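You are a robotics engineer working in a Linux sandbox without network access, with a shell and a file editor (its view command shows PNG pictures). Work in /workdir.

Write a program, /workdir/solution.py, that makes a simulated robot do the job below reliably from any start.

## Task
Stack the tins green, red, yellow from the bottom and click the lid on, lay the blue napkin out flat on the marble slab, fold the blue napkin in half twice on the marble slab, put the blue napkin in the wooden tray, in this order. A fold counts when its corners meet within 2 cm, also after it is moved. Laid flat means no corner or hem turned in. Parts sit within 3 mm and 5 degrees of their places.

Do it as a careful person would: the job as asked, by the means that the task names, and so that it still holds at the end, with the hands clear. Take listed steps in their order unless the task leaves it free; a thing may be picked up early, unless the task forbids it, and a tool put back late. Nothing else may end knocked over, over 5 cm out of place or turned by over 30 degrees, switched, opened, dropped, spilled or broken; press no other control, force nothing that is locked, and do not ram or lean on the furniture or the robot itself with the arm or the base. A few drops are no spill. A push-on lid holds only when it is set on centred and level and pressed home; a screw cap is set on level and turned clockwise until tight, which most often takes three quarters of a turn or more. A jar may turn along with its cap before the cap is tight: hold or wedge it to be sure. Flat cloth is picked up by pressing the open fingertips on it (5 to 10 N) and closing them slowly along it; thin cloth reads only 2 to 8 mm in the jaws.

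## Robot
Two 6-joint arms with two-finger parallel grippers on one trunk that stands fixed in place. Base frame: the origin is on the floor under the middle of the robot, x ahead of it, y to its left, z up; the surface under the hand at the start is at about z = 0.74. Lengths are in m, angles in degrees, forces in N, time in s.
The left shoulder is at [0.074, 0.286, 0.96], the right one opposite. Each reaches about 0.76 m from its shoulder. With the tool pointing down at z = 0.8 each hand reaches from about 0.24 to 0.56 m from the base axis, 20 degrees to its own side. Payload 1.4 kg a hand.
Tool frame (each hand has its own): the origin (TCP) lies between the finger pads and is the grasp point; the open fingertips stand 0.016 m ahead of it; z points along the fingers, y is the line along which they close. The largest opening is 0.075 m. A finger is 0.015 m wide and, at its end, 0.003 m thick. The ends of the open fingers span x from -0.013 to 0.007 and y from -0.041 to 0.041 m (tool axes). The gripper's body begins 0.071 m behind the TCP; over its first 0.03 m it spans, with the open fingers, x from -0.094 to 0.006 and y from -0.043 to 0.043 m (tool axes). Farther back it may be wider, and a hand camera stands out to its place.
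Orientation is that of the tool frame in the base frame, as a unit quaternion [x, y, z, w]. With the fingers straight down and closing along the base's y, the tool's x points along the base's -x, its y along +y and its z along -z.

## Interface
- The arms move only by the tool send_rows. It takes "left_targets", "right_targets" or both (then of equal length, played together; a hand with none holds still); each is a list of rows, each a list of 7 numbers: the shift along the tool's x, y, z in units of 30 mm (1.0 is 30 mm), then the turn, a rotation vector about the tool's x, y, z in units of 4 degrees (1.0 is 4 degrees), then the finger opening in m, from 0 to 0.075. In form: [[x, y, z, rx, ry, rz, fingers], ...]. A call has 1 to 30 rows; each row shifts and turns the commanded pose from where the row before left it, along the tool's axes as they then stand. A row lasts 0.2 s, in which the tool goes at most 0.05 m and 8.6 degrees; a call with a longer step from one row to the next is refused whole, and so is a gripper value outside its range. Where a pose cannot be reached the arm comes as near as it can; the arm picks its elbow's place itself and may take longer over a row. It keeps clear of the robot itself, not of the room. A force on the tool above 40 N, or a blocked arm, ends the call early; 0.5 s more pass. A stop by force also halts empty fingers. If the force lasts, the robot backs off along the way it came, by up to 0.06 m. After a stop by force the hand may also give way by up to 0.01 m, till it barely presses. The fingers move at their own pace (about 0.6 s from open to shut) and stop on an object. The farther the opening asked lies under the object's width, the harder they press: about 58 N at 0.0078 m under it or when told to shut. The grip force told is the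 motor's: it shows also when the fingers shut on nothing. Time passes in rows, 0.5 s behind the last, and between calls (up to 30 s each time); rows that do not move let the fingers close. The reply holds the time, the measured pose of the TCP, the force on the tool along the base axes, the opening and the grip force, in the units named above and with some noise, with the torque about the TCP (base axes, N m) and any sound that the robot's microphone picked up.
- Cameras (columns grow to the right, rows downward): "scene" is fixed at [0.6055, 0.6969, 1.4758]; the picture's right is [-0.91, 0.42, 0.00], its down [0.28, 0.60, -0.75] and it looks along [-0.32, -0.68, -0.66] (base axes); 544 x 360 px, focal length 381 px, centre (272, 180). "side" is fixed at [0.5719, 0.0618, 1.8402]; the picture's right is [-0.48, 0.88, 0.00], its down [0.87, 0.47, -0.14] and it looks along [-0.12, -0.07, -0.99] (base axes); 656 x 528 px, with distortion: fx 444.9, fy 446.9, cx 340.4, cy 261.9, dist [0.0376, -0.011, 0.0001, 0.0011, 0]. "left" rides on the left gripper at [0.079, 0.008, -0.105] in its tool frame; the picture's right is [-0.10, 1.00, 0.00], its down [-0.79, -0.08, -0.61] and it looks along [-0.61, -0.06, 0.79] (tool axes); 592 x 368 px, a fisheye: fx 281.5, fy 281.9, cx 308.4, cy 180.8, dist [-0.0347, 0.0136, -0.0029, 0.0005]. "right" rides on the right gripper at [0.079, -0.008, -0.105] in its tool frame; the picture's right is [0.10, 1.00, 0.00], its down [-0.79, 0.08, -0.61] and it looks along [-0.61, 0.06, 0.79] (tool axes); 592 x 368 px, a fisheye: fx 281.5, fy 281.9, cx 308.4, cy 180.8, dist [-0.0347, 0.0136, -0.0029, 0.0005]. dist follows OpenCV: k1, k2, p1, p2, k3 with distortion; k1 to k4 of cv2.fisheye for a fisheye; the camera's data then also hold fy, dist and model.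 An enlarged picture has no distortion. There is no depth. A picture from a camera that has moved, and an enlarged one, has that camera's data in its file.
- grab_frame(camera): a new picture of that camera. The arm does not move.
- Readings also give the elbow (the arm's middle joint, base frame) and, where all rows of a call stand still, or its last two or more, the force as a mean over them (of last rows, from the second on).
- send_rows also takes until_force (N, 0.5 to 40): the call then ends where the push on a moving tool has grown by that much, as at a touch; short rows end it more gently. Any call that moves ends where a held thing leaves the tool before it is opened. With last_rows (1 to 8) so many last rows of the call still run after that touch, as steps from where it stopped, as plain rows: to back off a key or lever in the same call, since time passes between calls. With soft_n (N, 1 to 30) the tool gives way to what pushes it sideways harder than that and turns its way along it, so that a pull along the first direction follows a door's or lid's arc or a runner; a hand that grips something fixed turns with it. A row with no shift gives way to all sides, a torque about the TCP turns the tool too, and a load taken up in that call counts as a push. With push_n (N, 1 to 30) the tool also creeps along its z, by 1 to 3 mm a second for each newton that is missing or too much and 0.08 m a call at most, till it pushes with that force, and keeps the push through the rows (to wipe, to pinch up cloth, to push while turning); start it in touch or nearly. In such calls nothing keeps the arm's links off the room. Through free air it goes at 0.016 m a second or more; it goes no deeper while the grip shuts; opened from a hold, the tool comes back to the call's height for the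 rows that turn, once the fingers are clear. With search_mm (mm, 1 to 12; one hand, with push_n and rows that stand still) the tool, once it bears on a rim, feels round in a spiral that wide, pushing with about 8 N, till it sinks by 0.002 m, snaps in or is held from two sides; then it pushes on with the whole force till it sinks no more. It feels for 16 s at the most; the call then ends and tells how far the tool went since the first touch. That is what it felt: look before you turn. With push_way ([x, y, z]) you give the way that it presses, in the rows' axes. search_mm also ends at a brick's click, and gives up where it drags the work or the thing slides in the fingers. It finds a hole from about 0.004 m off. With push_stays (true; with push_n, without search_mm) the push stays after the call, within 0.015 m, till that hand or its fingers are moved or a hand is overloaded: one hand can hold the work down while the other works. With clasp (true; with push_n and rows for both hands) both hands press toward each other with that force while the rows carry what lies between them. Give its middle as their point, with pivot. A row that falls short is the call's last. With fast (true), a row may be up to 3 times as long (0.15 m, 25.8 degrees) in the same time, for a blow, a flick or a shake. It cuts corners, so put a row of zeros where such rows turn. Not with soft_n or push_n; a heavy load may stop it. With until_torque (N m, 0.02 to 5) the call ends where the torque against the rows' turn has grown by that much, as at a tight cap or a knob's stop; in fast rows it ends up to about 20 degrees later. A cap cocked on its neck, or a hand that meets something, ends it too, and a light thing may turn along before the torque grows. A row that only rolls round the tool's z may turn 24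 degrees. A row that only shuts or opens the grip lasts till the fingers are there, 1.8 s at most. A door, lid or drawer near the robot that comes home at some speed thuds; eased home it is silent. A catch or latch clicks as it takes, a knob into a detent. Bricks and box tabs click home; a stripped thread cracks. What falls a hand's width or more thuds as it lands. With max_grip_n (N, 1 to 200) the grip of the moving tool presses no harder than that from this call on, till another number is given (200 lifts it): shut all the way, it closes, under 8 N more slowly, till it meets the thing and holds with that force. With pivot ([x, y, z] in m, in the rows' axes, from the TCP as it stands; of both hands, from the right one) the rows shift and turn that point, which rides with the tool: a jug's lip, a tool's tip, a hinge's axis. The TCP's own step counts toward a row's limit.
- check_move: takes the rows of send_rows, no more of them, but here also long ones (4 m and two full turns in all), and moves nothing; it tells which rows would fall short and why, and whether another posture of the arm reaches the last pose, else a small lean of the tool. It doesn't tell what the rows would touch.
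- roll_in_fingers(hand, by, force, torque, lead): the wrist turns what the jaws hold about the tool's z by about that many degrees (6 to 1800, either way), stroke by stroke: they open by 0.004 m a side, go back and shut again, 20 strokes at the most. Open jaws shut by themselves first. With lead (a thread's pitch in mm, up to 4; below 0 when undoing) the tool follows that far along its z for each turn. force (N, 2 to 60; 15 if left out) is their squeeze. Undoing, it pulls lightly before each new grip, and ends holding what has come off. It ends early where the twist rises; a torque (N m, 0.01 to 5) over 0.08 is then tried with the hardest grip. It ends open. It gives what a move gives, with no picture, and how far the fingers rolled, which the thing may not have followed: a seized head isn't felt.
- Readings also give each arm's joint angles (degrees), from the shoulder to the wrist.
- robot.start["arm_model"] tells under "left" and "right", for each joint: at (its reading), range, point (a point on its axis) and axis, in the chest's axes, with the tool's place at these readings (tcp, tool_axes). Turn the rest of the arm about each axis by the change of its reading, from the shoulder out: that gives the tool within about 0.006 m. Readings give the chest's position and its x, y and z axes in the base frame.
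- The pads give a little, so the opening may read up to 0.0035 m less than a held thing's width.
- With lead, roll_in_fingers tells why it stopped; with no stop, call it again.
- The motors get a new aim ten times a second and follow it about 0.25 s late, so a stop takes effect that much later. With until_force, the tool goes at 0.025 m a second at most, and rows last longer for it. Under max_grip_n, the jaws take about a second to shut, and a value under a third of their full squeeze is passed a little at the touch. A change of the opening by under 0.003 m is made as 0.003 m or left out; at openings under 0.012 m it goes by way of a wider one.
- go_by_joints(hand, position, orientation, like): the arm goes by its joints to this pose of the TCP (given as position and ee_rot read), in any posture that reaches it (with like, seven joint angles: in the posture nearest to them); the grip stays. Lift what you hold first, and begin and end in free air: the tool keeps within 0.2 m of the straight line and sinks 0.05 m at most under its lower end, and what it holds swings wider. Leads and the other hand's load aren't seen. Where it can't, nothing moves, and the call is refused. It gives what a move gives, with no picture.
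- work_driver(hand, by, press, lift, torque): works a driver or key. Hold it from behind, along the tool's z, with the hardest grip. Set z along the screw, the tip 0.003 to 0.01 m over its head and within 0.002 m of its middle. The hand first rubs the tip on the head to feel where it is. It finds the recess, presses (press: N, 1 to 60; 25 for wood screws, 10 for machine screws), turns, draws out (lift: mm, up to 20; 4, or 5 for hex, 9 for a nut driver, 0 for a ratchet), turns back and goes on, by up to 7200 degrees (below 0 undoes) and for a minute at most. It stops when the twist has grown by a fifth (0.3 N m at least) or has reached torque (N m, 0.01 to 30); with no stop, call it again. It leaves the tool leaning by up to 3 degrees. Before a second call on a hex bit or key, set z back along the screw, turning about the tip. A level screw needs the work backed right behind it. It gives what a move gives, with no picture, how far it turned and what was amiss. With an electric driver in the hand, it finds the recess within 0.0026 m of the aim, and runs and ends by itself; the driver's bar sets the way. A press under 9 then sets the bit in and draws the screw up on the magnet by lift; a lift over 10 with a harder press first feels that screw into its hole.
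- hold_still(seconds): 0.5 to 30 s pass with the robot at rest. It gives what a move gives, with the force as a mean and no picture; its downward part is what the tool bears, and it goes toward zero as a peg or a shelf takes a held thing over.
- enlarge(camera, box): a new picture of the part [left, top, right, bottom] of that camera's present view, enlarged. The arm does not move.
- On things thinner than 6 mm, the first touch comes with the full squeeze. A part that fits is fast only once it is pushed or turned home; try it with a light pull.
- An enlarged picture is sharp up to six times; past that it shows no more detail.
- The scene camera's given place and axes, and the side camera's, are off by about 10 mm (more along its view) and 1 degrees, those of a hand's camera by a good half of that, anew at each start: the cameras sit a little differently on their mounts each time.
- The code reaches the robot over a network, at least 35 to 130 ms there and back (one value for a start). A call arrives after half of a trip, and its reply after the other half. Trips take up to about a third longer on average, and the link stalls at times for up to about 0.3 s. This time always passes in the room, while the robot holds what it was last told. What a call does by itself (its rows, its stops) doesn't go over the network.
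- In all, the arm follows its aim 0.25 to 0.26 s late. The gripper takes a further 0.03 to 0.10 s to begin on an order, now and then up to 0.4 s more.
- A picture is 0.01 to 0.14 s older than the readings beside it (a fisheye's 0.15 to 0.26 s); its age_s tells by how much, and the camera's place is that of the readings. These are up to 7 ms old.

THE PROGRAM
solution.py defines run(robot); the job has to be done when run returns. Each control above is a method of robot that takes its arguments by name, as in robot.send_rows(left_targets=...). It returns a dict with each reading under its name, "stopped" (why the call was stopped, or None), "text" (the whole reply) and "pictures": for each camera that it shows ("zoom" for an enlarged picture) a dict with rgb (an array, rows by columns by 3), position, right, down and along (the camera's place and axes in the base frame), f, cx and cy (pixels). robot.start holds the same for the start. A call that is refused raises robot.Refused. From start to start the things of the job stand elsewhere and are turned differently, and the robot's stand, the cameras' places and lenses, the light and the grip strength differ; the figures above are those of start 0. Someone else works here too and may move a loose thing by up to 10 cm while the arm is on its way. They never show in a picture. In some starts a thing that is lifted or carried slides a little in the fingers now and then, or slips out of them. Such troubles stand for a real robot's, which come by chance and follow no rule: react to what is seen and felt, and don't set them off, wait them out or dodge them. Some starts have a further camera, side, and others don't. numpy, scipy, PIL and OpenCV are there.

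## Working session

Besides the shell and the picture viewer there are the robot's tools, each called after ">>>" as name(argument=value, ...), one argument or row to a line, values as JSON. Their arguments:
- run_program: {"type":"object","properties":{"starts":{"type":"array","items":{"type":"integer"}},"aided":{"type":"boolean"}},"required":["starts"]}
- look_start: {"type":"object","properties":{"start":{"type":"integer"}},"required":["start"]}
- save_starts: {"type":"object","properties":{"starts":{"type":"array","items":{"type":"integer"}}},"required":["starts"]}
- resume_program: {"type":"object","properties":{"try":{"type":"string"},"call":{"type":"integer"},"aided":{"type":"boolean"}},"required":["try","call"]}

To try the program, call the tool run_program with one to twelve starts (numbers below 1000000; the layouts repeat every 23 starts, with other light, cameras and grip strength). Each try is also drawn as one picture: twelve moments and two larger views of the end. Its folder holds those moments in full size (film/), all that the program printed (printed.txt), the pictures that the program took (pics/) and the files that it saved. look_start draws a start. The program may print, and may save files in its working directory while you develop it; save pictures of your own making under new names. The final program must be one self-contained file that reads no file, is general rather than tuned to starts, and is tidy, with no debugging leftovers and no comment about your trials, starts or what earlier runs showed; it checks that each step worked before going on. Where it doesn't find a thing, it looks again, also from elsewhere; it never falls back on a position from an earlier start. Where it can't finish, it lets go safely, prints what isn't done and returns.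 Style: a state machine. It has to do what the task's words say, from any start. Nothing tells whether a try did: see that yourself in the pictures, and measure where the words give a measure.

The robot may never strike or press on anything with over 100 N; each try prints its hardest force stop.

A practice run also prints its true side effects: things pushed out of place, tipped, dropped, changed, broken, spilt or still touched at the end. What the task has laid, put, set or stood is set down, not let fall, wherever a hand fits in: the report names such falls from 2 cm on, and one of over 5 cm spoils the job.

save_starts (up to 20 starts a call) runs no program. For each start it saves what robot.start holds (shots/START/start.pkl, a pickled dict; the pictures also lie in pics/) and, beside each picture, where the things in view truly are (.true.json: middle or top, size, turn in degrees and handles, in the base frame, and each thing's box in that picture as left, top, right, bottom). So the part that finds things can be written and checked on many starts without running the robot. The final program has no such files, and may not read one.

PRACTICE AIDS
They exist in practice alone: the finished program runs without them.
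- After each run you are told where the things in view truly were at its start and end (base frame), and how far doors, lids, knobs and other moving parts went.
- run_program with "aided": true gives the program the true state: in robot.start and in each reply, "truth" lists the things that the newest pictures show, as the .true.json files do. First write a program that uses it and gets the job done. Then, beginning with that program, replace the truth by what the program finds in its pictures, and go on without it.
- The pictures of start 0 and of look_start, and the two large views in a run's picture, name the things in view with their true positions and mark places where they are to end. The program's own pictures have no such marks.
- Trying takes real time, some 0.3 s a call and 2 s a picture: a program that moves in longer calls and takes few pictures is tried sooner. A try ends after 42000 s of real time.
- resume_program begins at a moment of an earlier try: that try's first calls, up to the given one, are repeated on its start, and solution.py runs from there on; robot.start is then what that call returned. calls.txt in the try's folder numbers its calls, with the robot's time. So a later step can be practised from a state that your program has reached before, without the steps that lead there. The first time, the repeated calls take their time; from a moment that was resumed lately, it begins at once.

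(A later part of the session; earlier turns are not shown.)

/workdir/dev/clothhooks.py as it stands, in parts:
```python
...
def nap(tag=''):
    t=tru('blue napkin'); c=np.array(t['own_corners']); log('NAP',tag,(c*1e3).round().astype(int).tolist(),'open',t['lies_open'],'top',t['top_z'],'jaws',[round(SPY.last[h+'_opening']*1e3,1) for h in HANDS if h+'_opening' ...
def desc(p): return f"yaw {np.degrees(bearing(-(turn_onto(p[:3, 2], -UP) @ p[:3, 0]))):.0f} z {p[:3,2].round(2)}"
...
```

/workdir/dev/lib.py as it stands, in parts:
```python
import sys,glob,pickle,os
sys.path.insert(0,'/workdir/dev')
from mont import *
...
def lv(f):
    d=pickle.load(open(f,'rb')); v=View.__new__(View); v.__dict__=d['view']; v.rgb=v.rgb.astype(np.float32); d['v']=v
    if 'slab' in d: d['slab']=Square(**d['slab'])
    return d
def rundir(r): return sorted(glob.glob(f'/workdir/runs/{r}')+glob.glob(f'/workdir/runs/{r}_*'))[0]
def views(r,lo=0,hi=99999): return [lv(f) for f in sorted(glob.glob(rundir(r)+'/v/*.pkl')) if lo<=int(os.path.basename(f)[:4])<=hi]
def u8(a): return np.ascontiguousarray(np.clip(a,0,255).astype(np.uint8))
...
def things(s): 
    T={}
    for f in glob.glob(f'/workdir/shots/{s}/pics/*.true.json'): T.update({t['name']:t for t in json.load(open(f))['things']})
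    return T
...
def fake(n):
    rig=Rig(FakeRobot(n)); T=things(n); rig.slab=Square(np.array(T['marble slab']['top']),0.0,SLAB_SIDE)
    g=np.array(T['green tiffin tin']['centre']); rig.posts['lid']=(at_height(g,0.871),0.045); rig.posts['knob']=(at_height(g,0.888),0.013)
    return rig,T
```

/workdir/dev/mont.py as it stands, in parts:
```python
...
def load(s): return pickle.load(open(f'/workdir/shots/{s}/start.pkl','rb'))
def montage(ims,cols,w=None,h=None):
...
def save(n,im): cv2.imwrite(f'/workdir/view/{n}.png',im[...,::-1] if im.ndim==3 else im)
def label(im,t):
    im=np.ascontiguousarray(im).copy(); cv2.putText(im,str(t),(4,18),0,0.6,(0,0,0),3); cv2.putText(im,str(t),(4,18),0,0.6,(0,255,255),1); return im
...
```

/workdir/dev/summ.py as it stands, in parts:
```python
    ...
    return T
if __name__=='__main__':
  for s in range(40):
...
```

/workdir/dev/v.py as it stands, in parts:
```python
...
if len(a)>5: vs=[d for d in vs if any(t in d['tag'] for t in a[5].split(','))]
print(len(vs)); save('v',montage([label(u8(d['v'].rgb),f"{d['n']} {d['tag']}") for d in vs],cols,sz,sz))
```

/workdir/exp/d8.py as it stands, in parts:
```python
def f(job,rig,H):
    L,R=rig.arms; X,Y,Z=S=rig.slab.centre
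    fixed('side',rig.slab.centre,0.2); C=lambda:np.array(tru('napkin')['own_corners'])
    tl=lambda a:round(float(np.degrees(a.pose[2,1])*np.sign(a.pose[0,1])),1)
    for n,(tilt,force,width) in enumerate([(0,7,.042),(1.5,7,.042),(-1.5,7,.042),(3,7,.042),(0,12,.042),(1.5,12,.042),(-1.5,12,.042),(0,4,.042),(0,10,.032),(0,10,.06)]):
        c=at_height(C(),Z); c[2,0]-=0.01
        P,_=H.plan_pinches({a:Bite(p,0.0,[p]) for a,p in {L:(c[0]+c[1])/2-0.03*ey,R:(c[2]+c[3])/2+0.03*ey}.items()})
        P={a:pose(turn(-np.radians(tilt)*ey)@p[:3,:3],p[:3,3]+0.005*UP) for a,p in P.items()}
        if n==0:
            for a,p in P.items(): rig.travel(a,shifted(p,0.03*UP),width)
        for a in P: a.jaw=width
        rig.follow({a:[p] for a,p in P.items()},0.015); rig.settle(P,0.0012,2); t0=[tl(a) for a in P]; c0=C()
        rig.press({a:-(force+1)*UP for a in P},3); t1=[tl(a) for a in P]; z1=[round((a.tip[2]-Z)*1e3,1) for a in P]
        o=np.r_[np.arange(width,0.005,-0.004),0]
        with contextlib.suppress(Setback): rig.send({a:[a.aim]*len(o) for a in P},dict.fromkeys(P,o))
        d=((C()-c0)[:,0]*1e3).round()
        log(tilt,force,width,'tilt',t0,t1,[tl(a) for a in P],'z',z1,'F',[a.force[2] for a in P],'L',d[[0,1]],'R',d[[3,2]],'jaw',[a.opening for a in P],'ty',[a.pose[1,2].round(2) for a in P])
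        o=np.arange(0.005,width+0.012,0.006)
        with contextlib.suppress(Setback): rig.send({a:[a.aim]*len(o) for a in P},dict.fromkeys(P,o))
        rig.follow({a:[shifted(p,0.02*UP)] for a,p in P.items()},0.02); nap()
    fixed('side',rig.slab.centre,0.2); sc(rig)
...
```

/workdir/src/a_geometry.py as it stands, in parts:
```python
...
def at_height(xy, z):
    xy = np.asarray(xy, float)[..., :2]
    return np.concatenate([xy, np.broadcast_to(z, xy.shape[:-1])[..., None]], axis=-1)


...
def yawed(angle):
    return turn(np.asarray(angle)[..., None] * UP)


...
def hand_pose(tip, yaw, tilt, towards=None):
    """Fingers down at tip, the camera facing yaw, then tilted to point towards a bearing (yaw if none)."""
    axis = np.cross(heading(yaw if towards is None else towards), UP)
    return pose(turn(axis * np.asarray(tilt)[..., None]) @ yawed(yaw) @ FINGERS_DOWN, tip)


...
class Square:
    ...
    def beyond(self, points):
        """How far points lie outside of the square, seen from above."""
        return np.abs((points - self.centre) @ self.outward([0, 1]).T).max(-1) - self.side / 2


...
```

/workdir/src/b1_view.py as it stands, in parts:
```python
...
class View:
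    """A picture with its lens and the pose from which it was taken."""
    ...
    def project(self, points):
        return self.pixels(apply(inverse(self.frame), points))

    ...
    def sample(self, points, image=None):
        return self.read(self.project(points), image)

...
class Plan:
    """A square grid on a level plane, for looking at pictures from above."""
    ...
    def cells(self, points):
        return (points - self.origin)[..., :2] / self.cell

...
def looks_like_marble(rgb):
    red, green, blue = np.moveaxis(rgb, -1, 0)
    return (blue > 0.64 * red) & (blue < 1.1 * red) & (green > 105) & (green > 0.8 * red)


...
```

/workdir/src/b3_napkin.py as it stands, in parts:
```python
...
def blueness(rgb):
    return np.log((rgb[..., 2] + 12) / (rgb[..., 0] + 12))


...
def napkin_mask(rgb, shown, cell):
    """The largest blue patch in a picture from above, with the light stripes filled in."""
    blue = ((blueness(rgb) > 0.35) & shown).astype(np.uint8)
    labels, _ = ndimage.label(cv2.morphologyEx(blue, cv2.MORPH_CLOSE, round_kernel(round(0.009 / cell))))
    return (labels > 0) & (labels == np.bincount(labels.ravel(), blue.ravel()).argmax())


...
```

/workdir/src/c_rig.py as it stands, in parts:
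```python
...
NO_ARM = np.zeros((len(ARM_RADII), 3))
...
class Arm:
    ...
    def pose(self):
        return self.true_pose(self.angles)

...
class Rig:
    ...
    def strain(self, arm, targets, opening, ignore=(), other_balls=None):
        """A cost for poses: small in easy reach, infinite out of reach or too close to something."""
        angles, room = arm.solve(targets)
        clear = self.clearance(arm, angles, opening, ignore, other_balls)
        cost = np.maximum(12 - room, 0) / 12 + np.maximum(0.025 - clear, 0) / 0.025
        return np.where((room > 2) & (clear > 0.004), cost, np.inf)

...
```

```bash
cd /workdir; tail -12 runs/032_start1/log.txt | cut -c1-200; sed -n '1,60p' runs/032_start20/log.txt | grep -v "STATE" | cut -c1-110 | head -36; cat > /tmp/a.py <<'E'
import sys; sys.path.insert(0,'dev')
from lib import *
ims=[]
for s in range(23):
    st=load(s)
    if 'side' not in st['pictures']: 
        if s+23>39: continue
        s+=23; st=load(s)
    if 'side' not in st['pictures']: continue
    T=things(s); c=np.array(T['marble slab']['top'])
    v=View(st['pictures']['side'])
    pl=Plan(at_height(c,0.74),0.8,0.004)
    ims.append(label(u8(v.sample(pl.points))[:,100:320],s))
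save('v',montage(ims[:16],8))
for d in views('032_start20',80,215): print(d['n'],[(k[0],(np.array(t['centre'])*1e3).round().astype(int).tolist(),t['tilt']) for k,t in d['truth'].items() if 'tin' in k and 'yellow' not in k],end=';')
E
python3 /tmp/a.py
```

```text
    reply = self.robot.send_rows(**{arm.name + "_targets": rows[arm][first:first + 30].tolist() for arm in rows})
  File "solution.py", line 1471, in call
    s.n+=1; r=f(**k); s.see(r)
              ~^^^^^
           ~~~~~~~~~~~~^^
Refused: row 1 steps farther than a row can; nothing moved

[273 314s 327r] END
07:13:08
[80 105s 90r] PLAN red right [0.39  0.    0.794]
[84 110s 93r]   refind red [ 0.4322 -0.2461  0.7845] [-0.1  0.2]
[87 111s 95r]   refind red [ 0.4329 -0.2466  0.784 ] [-0.4 -0.2]
[93 117s 100r]   grip red [ -4.7 -42.  -15.4] tilt [0.6 0.9] open 0.0034
[99 126s 111r] SETBACK move_part Setback('the red part does not sit in the hand') ['move_part', 'move_next', '
[112 150s 131r] PLAN red right [0.39  0.    0.794]
[116 155s 135r]   refind red [ 0.4312 -0.2429  0.7857] [-0.3 -3. ]
[119 157s 136r]   refind red [ 0.4311 -0.2429  0.7857] [-0.2 -3. ]
[125 162s 141r]   grip red [ -5.1 -41.9 -16.1] tilt [0.8 0.6] open 0.0034
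[129 169s 150r]   grip red [ -2.9 -41.7 -11.9] tilt [1.4 2.3] open 0.0029
[144 181s 161r]   refind red [0.3906 0.0038 0.7917] [ 1.4 -0.3]
[145 185s 164r] PLAN red left [0.3911 0.2637 0.8225]
[148 189s 166r]   refind green [0.3839 0.292  0.7838] [ 0.3 -0.3]
[152 193s 169r]   refind red [0.3905 0.0029 0.7933] [-0.4 -0. ]
[155 195s 171r]   refind red [0.3901 0.0029 0.7938] [-0.4 -0.1]
[164 202s 179r]   grip red [ -6.9  41.9 -17.1] tilt [-0.4 -2.8] open 0.0037
[168 210s 187r]   grip red [ -5.9  40.7 -19.4] tilt [1.6 0.7] open 0.0037
[172 212s 191r]   grip red [ -5.7  40.7 -19.5] tilt [-0.2 -0. ] open 0.0037
[172 212s 191r]   aimed (array([ 1.,  4., 58.]), 1) [-0.4  1.6 61.8]
[177 216s 195r]   grip red [ -5.5  40.4 -20. ] tilt [0.2 0.2] open 0.0037
[191 228s 209r]   refind red [0.3843 0.291  0.8283] [-3.  -4.3]
[192 230s 210r] PLAN red left [0.3849 0.292  0.8234]
[196 234s 214r]   refind red [0.3845 0.2912 0.8281] [-2.9 -4.4]
[199 236s 215r]   refind red [0.3847 0.2908 0.8277] [-3.  -4.8]
[205 241s 220r]   grip red [ -4.7  41.5 -13. ] tilt [-0.8 -1.1] open 0.0034
[209 249s 228r]   grip red [ -4.8  41.6 -12.6] tilt [0.2 0. ] open 0.0034
[211 250s 229r]   grip red [ -4.8  41.5 -12.7] tilt [0.3 0. ] open 0.0034
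[211 250s 229r]   aimed (array([ 1.,  0., 59.]), 1) [ 0.2 -0.2 61.5]
[216 253s 233r]   grip red [ -4.9  41.6 -12.6] tilt [0.1 0.2] open 0.0034
[231 265s 244r]   refind red [0.3843 0.2925 0.8252] [ 0.4 -0.4]
[232 267s 246r] PLAN yellow left [0.3843 0.2925 0.8652]
[235 270s 248r]   refind red [0.3831 0.2926 0.8243] [ 0.8 -0.5]
[240 274s 252r]   refind yellow [0.3843 0.4128 0.7845] [0.1 0.1]
[243 276s 254r]   refind yellow [0.3846 0.4122 0.7847] [-0.   0.3]
[251 283s 260r]   grip yellow [ -4.7 -42.1 -14.7] tilt [1.1 1.5] open 0.0034
84 [('g', [391, 264, 763], 0), ('r', [431, -243, 763], 0)];87 [('g', [391, 264, 763], 0), ('r', [431, -243, 763], 0)];93 [('g', [391, 264, 763], 0), ('r', [427, -243, 776], 1)];99 [('g', [391, 264, 763], 0), ('r', [392, -2, 773], 0)];107 [('g', [391, 264, 763], 0), ('r', [429, -239, 765], 3)];111 [('g', [391, 264, 763], 0), ('r', [429, -239, 765], 3)];116 [('g', [391, 264, 763], 0), ('r', [429, -239, 765], 3)];119 [('g', [391, 264, 763], 0), ('r', [429, -239, 765], 3)];125 [('g', [391, 264, 763], 0), ('r', [424, -239, 777], 1)];129 [('g', [391, 264, 763], 0), ('r', [390, 1, 778], 1)];144 [('g', [391, 264, 763], 0), ('r', [390, 4, 773], 0)];148 [('g', [387, 294, 763], 0), ('r', [390, 4, 773], 0)];152 [('g', [387, 294, 763], 0), ('r', [390, 4, 773], 0)];155 [('g', [387, 294, 763], 0), ('r', [390, 4, 773], 0)];164 [('g', [387, 294, 763], 0), ('r', [386, 9, 784], 3)];168 [('g', [387, 294, 763], 0), ('r', [386, 294, 825], 1)];172 [('g', [387, 294, 763], 0), ('r', [388, 298, 821], 1)];177 [('g', [387, 294, 763], 0), ('r', [389, 295, 811], 1)];191 [('g', [387, 295, 763], 0), ('r', [388, 296, 806], 5)];196 [('g', [387, 295, 763], 0), ('r', [388, 296, 806], 5)];199 [('g', [387, 295, 763], 0), ('r', [388, 296, 806], 5)];205 [('g', [386, 294, 763], 0), ('r',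 [383, 294, 816], 2)];209 [('g', [386, 294, 763], 0), ('r', [387, 294, 822], 1)];211 [('g', [386, 294, 763], 0), ('r', [387, 294, 822], 1)];
```

View /workdir/view/v.png

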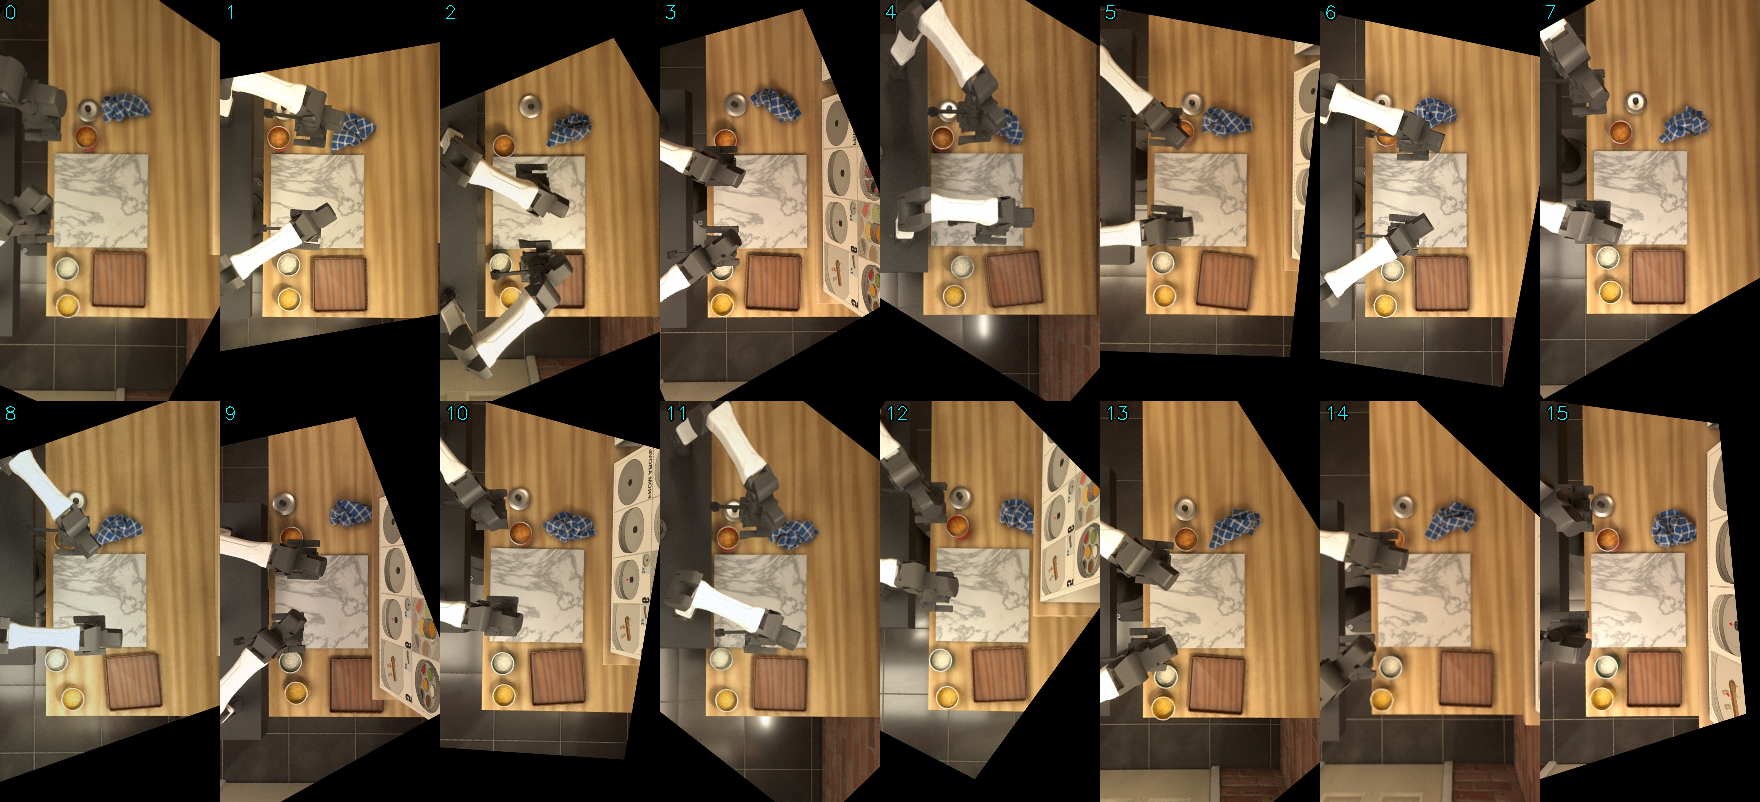

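```bash
cd /workdir; cat > dev/naps.py <<'E'
import sys; sys.path.insert(0,'/workdir/dev')
from lib import *
def naps(run,tag='nap'):
    out=[]
    for r in sorted(glob.glob(f'/workdir/runs/{run}*')):
        for f in sorted(glob.glob(r+'/v/*.pkl')):
            if int(f[-8:-4])<80 and 'resume' in tag: continue
            d=lv(f)
            if d['tag']!=tag: continue
            t=d['truth'].get('blue napkin'); sl=d['slab']; d['name']=os.path.basename(r).replace('_start','/')+f" {d['n']}"
            if t is None or t['centre'][2]<0.7: continue
            tr=lambda p: sl.centre+(np.array(p)-d['truth']['marble slab']['top'])@yawed(sl.yaw).T
            d['corners']=tr(t['own_corners']); c=tr(t['centre']); d['c']=at_height(c,sl.centre[2]-0.01*(sl.beyond(c)>0)); d['open']=t['lies_open']; out.append(d)
    return out
def mark(im,pl,p,col,r=4,t=None):
    q=tuple(pl.cells(p).round().astype(int).tolist()); cv2.circle(im,q,r,col,1,cv2.LINE_AA)
    if t is not None: cv2.putText(im,str(t),(q[0]+4,q[1]),0,0.5,col,1,cv2.LINE_AA)
if __name__=='__main__':
    ims=[]
    for d in naps(sys.argv[1]):
        pl=Plan(d['c'],0.22,0.001); im=u8(d['v'].sample(pl.points))
        for i,p in enumerate(d['corners']): mark(im,pl,p,(255,0,0),6,int((p[2]-0.74)*1e3))
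        ims.append(label(im[:,70:370] if len(sys.argv)<4 else im,d['name']+f" {d['open']}"))
    print(len(ims)); 
    save('v',montage(ims,int(sys.argv[2]),*((200,293) if len(sys.argv)<4 else (int(sys.argv[3]),)*2)))
E
python3 dev/naps.py 032 9
```

```text
31
```

View /workdir/view/v.png

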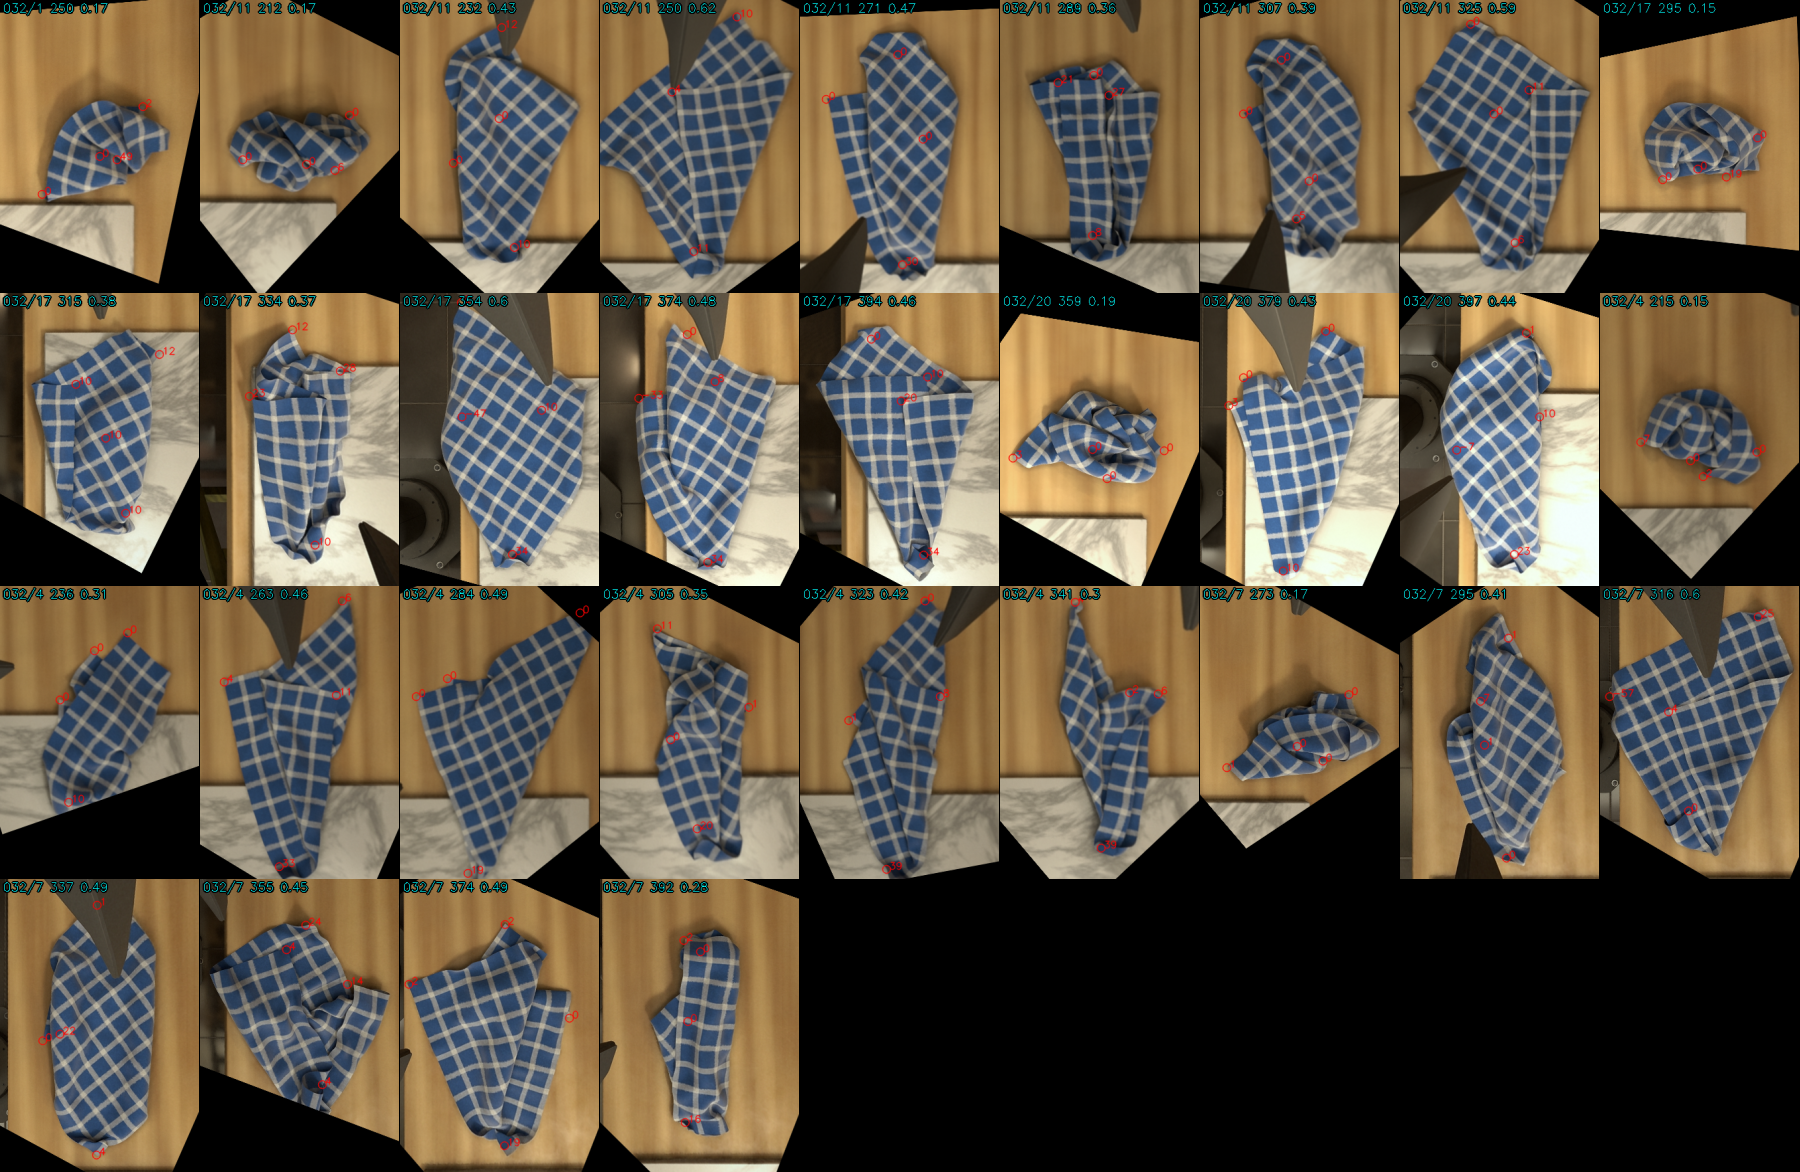

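```bash
cd /workdir; cat > /tmp/a.py <<'E'
import sys; sys.path.insert(0,'dev')
from naps import *
ims=[]
for d in naps('032','scene '):
    im=u8(d['v'].rgb); c=np.array(d['truth']['blue napkin']['own_corners'])
    for p in d['v'].project(c): cv2.circle(im,tuple(p.astype(int).tolist()),6,(255,0,0),1)
    w=im.shape[1]; im=cv2.resize(im[:,int(w*.25):int(w*.75)],(190,400))
    ims.append(label(im,d['name'][4:])); print(d['name'],np.sort((d['truth']['blue napkin']['top_z']-c[:,2])*1e3).round(),end='; ')
save('v',montage(ims,9))
E
python3 /tmp/a.py
```

```text
Traceback (most recent call last):
  File "/tmp/a.py", line 4, in <module>
    for d in naps('032','scene '):
             ~~~~^^^^^^^^^^^^^^^^
  File "/workdir/dev/naps.py", line 10, in naps
    t=d['truth'].get('blue napkin'); sl=d['slab']; d['name']=os.path.basename(r).replace('_start','/')+f" {d['n']}"
                                        ~^^^^^^^^
KeyError: 'slab'
```

View /workdir/view/v.png

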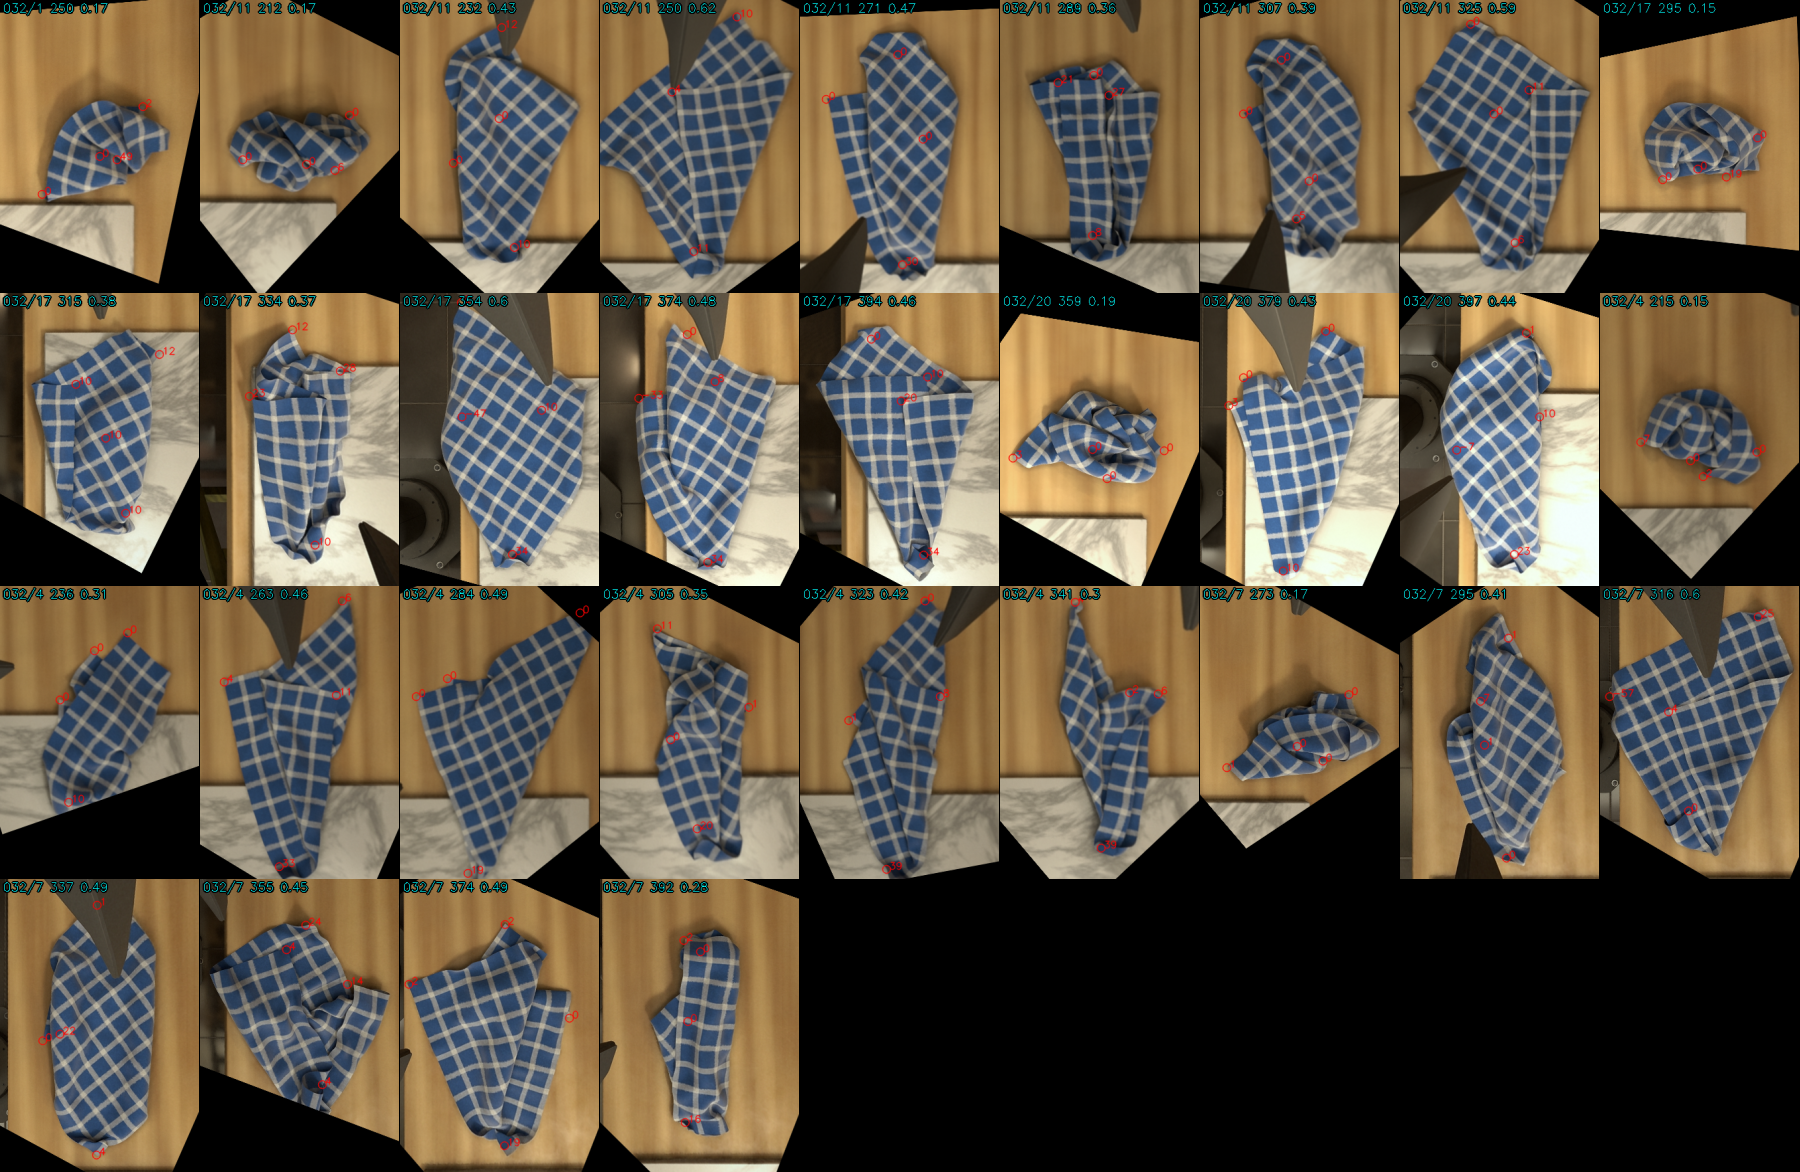

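```bash
cd /workdir; sed -i 's|^import sys; sys.path.insert(0,./workdir/dev.)$|import sys,os; sys.path.insert(0,"/workdir/dev"); os.system("rm -f /workdir/view/v.png")|' dev/naps.py; cat > /tmp/a.py <<'E'
import sys; sys.path.insert(0,'dev')
from naps import *
ims=[]
for s in (11,17,4,7):
  for d in views(f'032_start{s}',200):
    if 'scene' not in d['tag']: continue
    im=u8(d['v'].rgb); c=np.array(d['truth']['blue napkin']['own_corners'])
    for p in d['v'].project(c): cv2.circle(im,tuple(p.astype(int).tolist()),6,(255,0,0),1)
    w=im.shape[1]; im=cv2.resize(im[:,int(w*.25):int(w*.75)],(190,400))
    ims.append(label(im,f"{s} {d['n']}")); print(s,d['n'],np.sort((d['truth']['blue napkin']['top_z']-c[:,2])*1e3).round(),end='; ')
save('v',montage(ims,8))
E
python3 /tmp/a.py
```

```text
11 225 [ 12. 247. 263. 358.]; 11 243 [ 28. 265. 280. 397.]; 11 264 [ 21. 241. 296. 387.]; 11 282 [ 35. 224. 296. 359.]; 11 300 [ 42. 179. 311. 344.]; 11 318 [ 30. 266. 268. 380.]; 17 308 [ 42. 177. 216. 316.]; 17 327 [ 13. 251. 279. 359.]; 17 347 [ 19. 248. 278. 404.]; 17 367 [ 17. 275. 303. 412.]; 17 387 [  8. 231. 292. 392.]; 17 406 [ 17. 266. 278. 394.]; 4 229 [ 68. 158. 175. 178.]; 4 256 [ 30. 237. 296. 404.]; 4 277 [ 25. 261. 287. 387.]; 4 298 [ 26. 266. 284. 394.]; 4 316 [ 13. 261. 300. 406.]; 4 334 [  5. 243. 276. 392.]; 7 288 [ 25. 276. 282. 407.]; 7 309 [ 63. 193. 309. 376.]; 7 330 [  6. 248. 295. 402.]; 7 348 [ 52. 216. 272. 345.]; 7 367 [  0. 258. 284. 373.]; 7 385 [ 26. 189. 314. 353.]; 
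```

View /workdir/view/v.png

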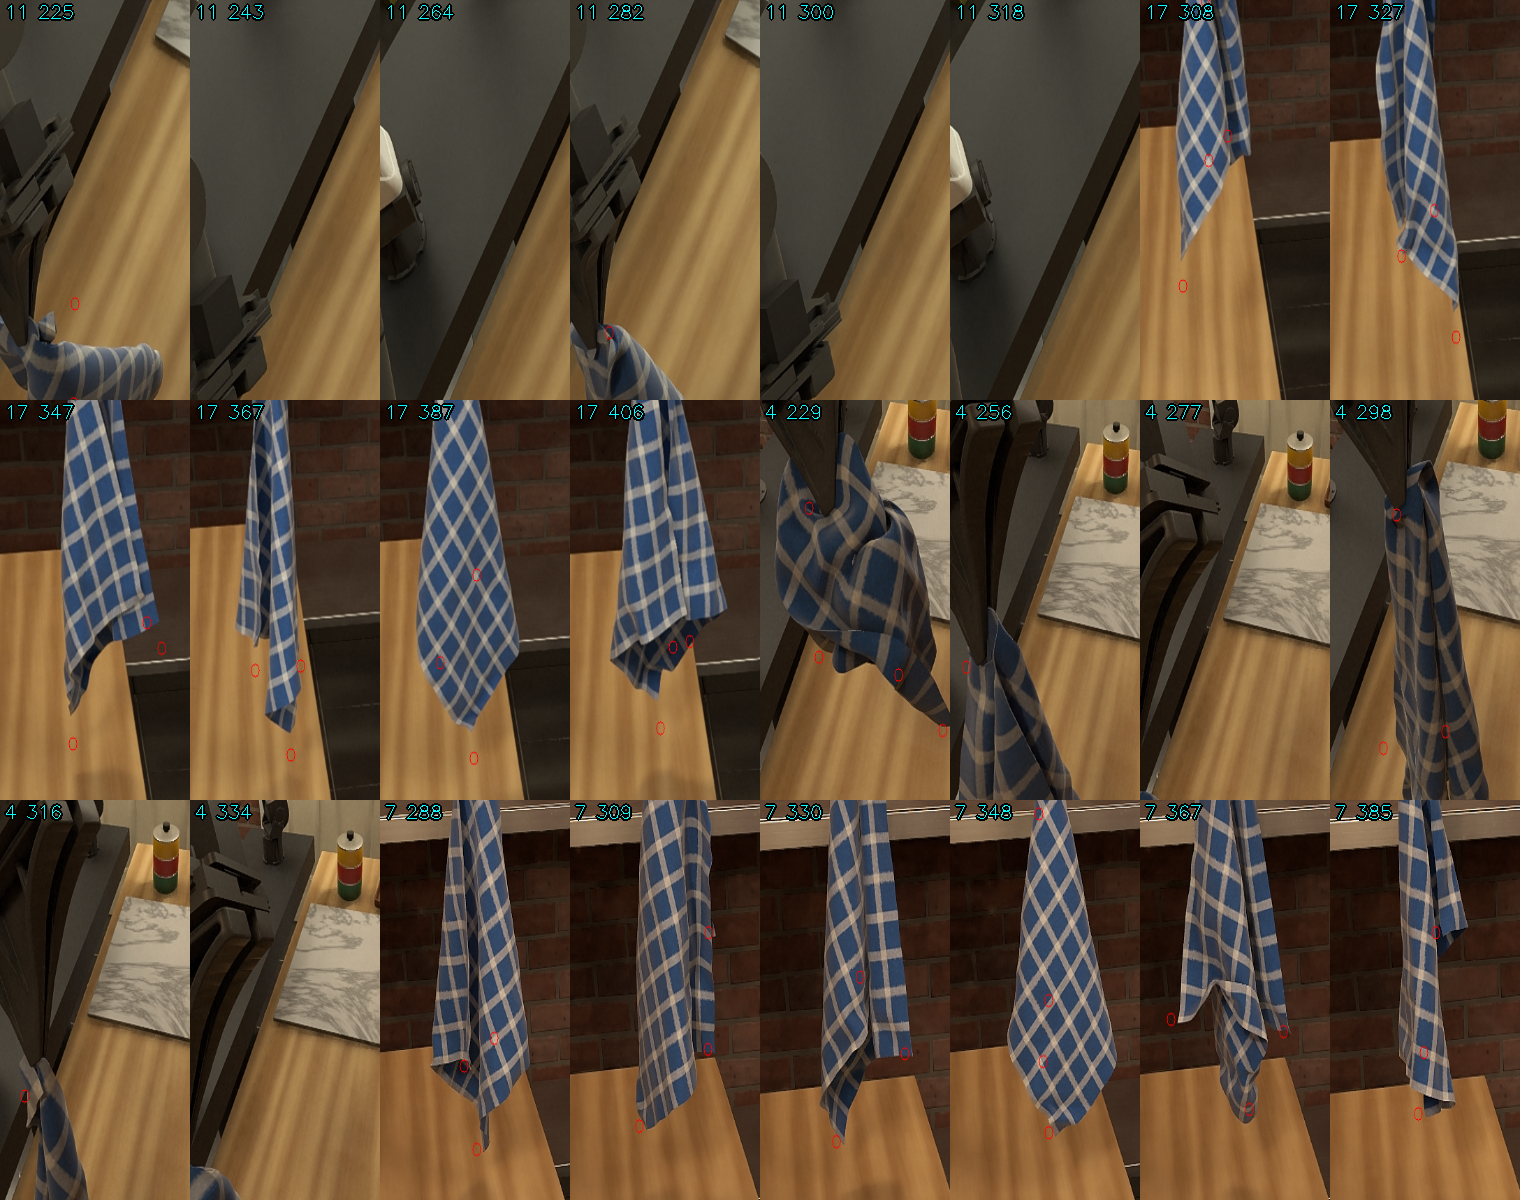

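```bash
cd /workdir; cat > /tmp/a.py <<'E'
import sys; sys.path.insert(0,'dev')
from naps import *
ims=[];i2=[];i3=[]
for d in naps('032'):
    if d['name'] not in ('032/17 394','032/20 379','032/4 323','032/17 334','032/7 374'): continue
    pl=Plan(d['c']+[0,0.04,0],0.15,0.001); rgb=d['v'].sample(pl.points)
    b=blueness(rgb); ims.append(u8(rgb)); i2.append(u8(np.dstack([128+b*400]*3))); 
    print(d['name'],np.percentile(rgb[b>0.5],50,axis=0),np.percentile(b[b>0.35],[10,50,90]),rgb.reshape(-1,3).max(0), np.median(rgb[(b<0.15)&ndimage.binary_erosion(napkin_mask(rgb,True,0.001),iterations=8)],axis=0),np.median(rgb[looks_like_marble(rgb)&~ndimage.binary_dilation(napkin_mask(rgb,True,0.001),iterations=12)],axis=0))
save('v',montage(ims+i2,5,360,360))
E
python3 /tmp/a.py
```

```text
032/17 334 [ 56.8706  82.3506 116.5771] [0.4172 0.5893 0.6753] [250.     254.0234 244.9688] [150.751  150.7505 148.6973] [207.3672 196.1807 171.0693]
032/17 394 [ 54.2026  81.125  116.5625] [0.456  0.6459 0.6993] [250.     254.8477 236.6367] [153.5137 153.2793 151.2734] [206.7358 195.8789 171.5518]
032/20 379 [ 68.75   101.9102 145.9062] [0.4623 0.6741 0.713 ] [244.     255.     243.9971] [182.2676 184.2891 182.3125] [229.25   217.8691 189.125 ]
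032/4 323 [39.125  60.125  87.0859] [0.4514 0.6543 0.702 ] [167.4375 160.6875 143.4727] [112.377  112.6875 111.2158] [143.124  134.9062 115.875 ]
032/7 374 [ 49.3721  72.     103.    ] [0.4464 0.5999 0.6647] [215.3125 208.6875 192.625 ] [135.9268 135.6523 133.0684] [135.7871 126.5459 104.8623]
```

View /workdir/view/v.png

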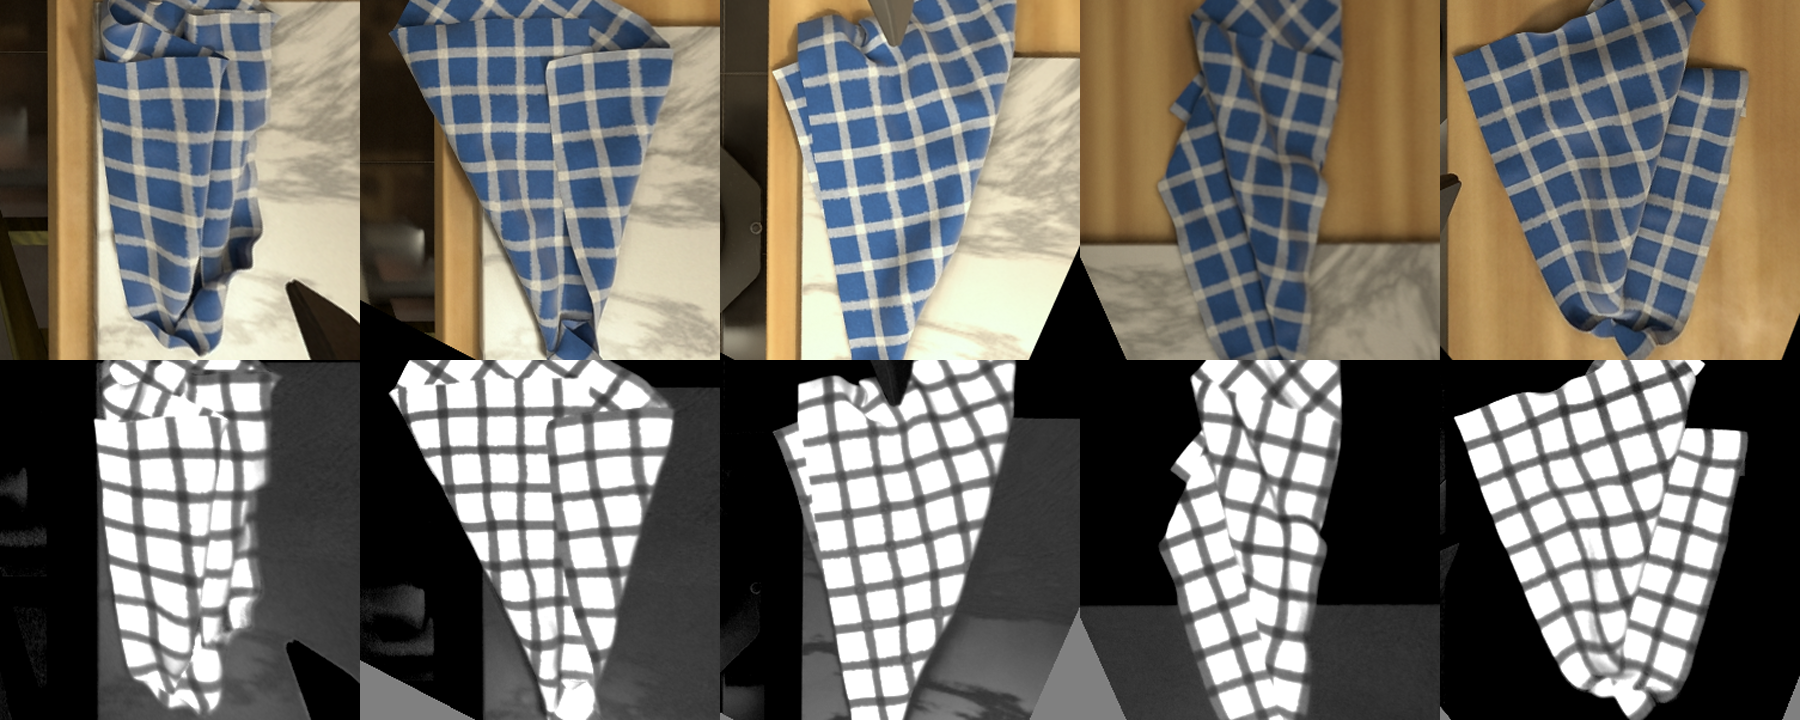

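```bash
cd /workdir; cat > /tmp/a.py <<'E'
import sys; sys.path.insert(0,'dev')
from lib import *
rig,T=fake(7); R=rig.right; print(R.chain.foot,R.chain.lengths,R.chain.shoulder,R.chain.wrist_in_tool,np.degrees(R.chain.limits).round())
r=np.arange(0.1,0.9,0.005)
for h in (0.0,0.03,0.08,0.16,0.25,0.33,0.42):
    s=''
    for t in (-30,-15,0,15,30,45,60,75,90):
        P=hand_pose(at_height(R.chain.foot+r[:,None]*[1,0,0],0.75+h),0.0,np.radians(t))@pose(yawed(np.pi/2),np.zeros(3))
        ok=np.isfinite(rig.strain(R,P,0.02,other_balls=NO_ARM)); s+=f' {t}:'+(f'{r[ok].min():.2f}-{r[ok].max():.2f}' if ok.any() else '---------')
    print(h,s)
E
python3 /tmp/a.py
```

```text
[ 0.0601 -0.2999  0.9194] [0.264  0.2523 0.074 ] [0.02   0.9603] [-0.044   0.     -0.1823] [[-148.  173.]
 [ -88.  118.]
 [   2.  175.]
 [ -88.   88.]
 [   2.  178.]
 [-118.  118.]]
0.0  -30:0.13-0.37 -15:0.14-0.46 0:0.17-0.53 15:0.20-0.60 30:0.24-0.66 45:0.29-0.71 60:0.40-0.75 75:--------- 90:---------
0.03  -30:0.13-0.36 -15:0.14-0.45 0:0.16-0.53 15:0.19-0.59 30:0.23-0.66 45:0.29-0.71 60:0.37-0.75 75:0.51-0.76 90:---------
0.08  -30:0.13-0.32 -15:0.14-0.43 0:0.15-0.52 15:0.17-0.58 30:0.19-0.65 45:0.28-0.71 60:0.33-0.75 75:0.47-0.77 90:0.60-0.77
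0.16  -30:0.11-0.19 -15:0.12-0.35 0:0.14-0.48 15:0.16-0.56 30:0.19-0.63 45:0.22-0.70 60:0.29-0.75 75:0.36-0.78 90:0.54-0.78
0.25  -30:--------- -15:--------- 0:0.18-0.35 15:0.12-0.51 30:0.12-0.59 45:0.14-0.66 60:0.18-0.73 75:0.22-0.77 90:0.36-0.79
0.33  -30:--------- -15:--------- 0:--------- 15:0.27-0.37 30:0.16-0.53 45:0.16-0.62 60:0.17-0.69 75:0.18-0.74 90:0.23-0.77
0.42  -30:--------- -15:--------- 0:--------- 15:--------- 30:--------- 45:0.19-0.53 60:0.18-0.63 75:0.19-0.70 90:0.21-0.74
```

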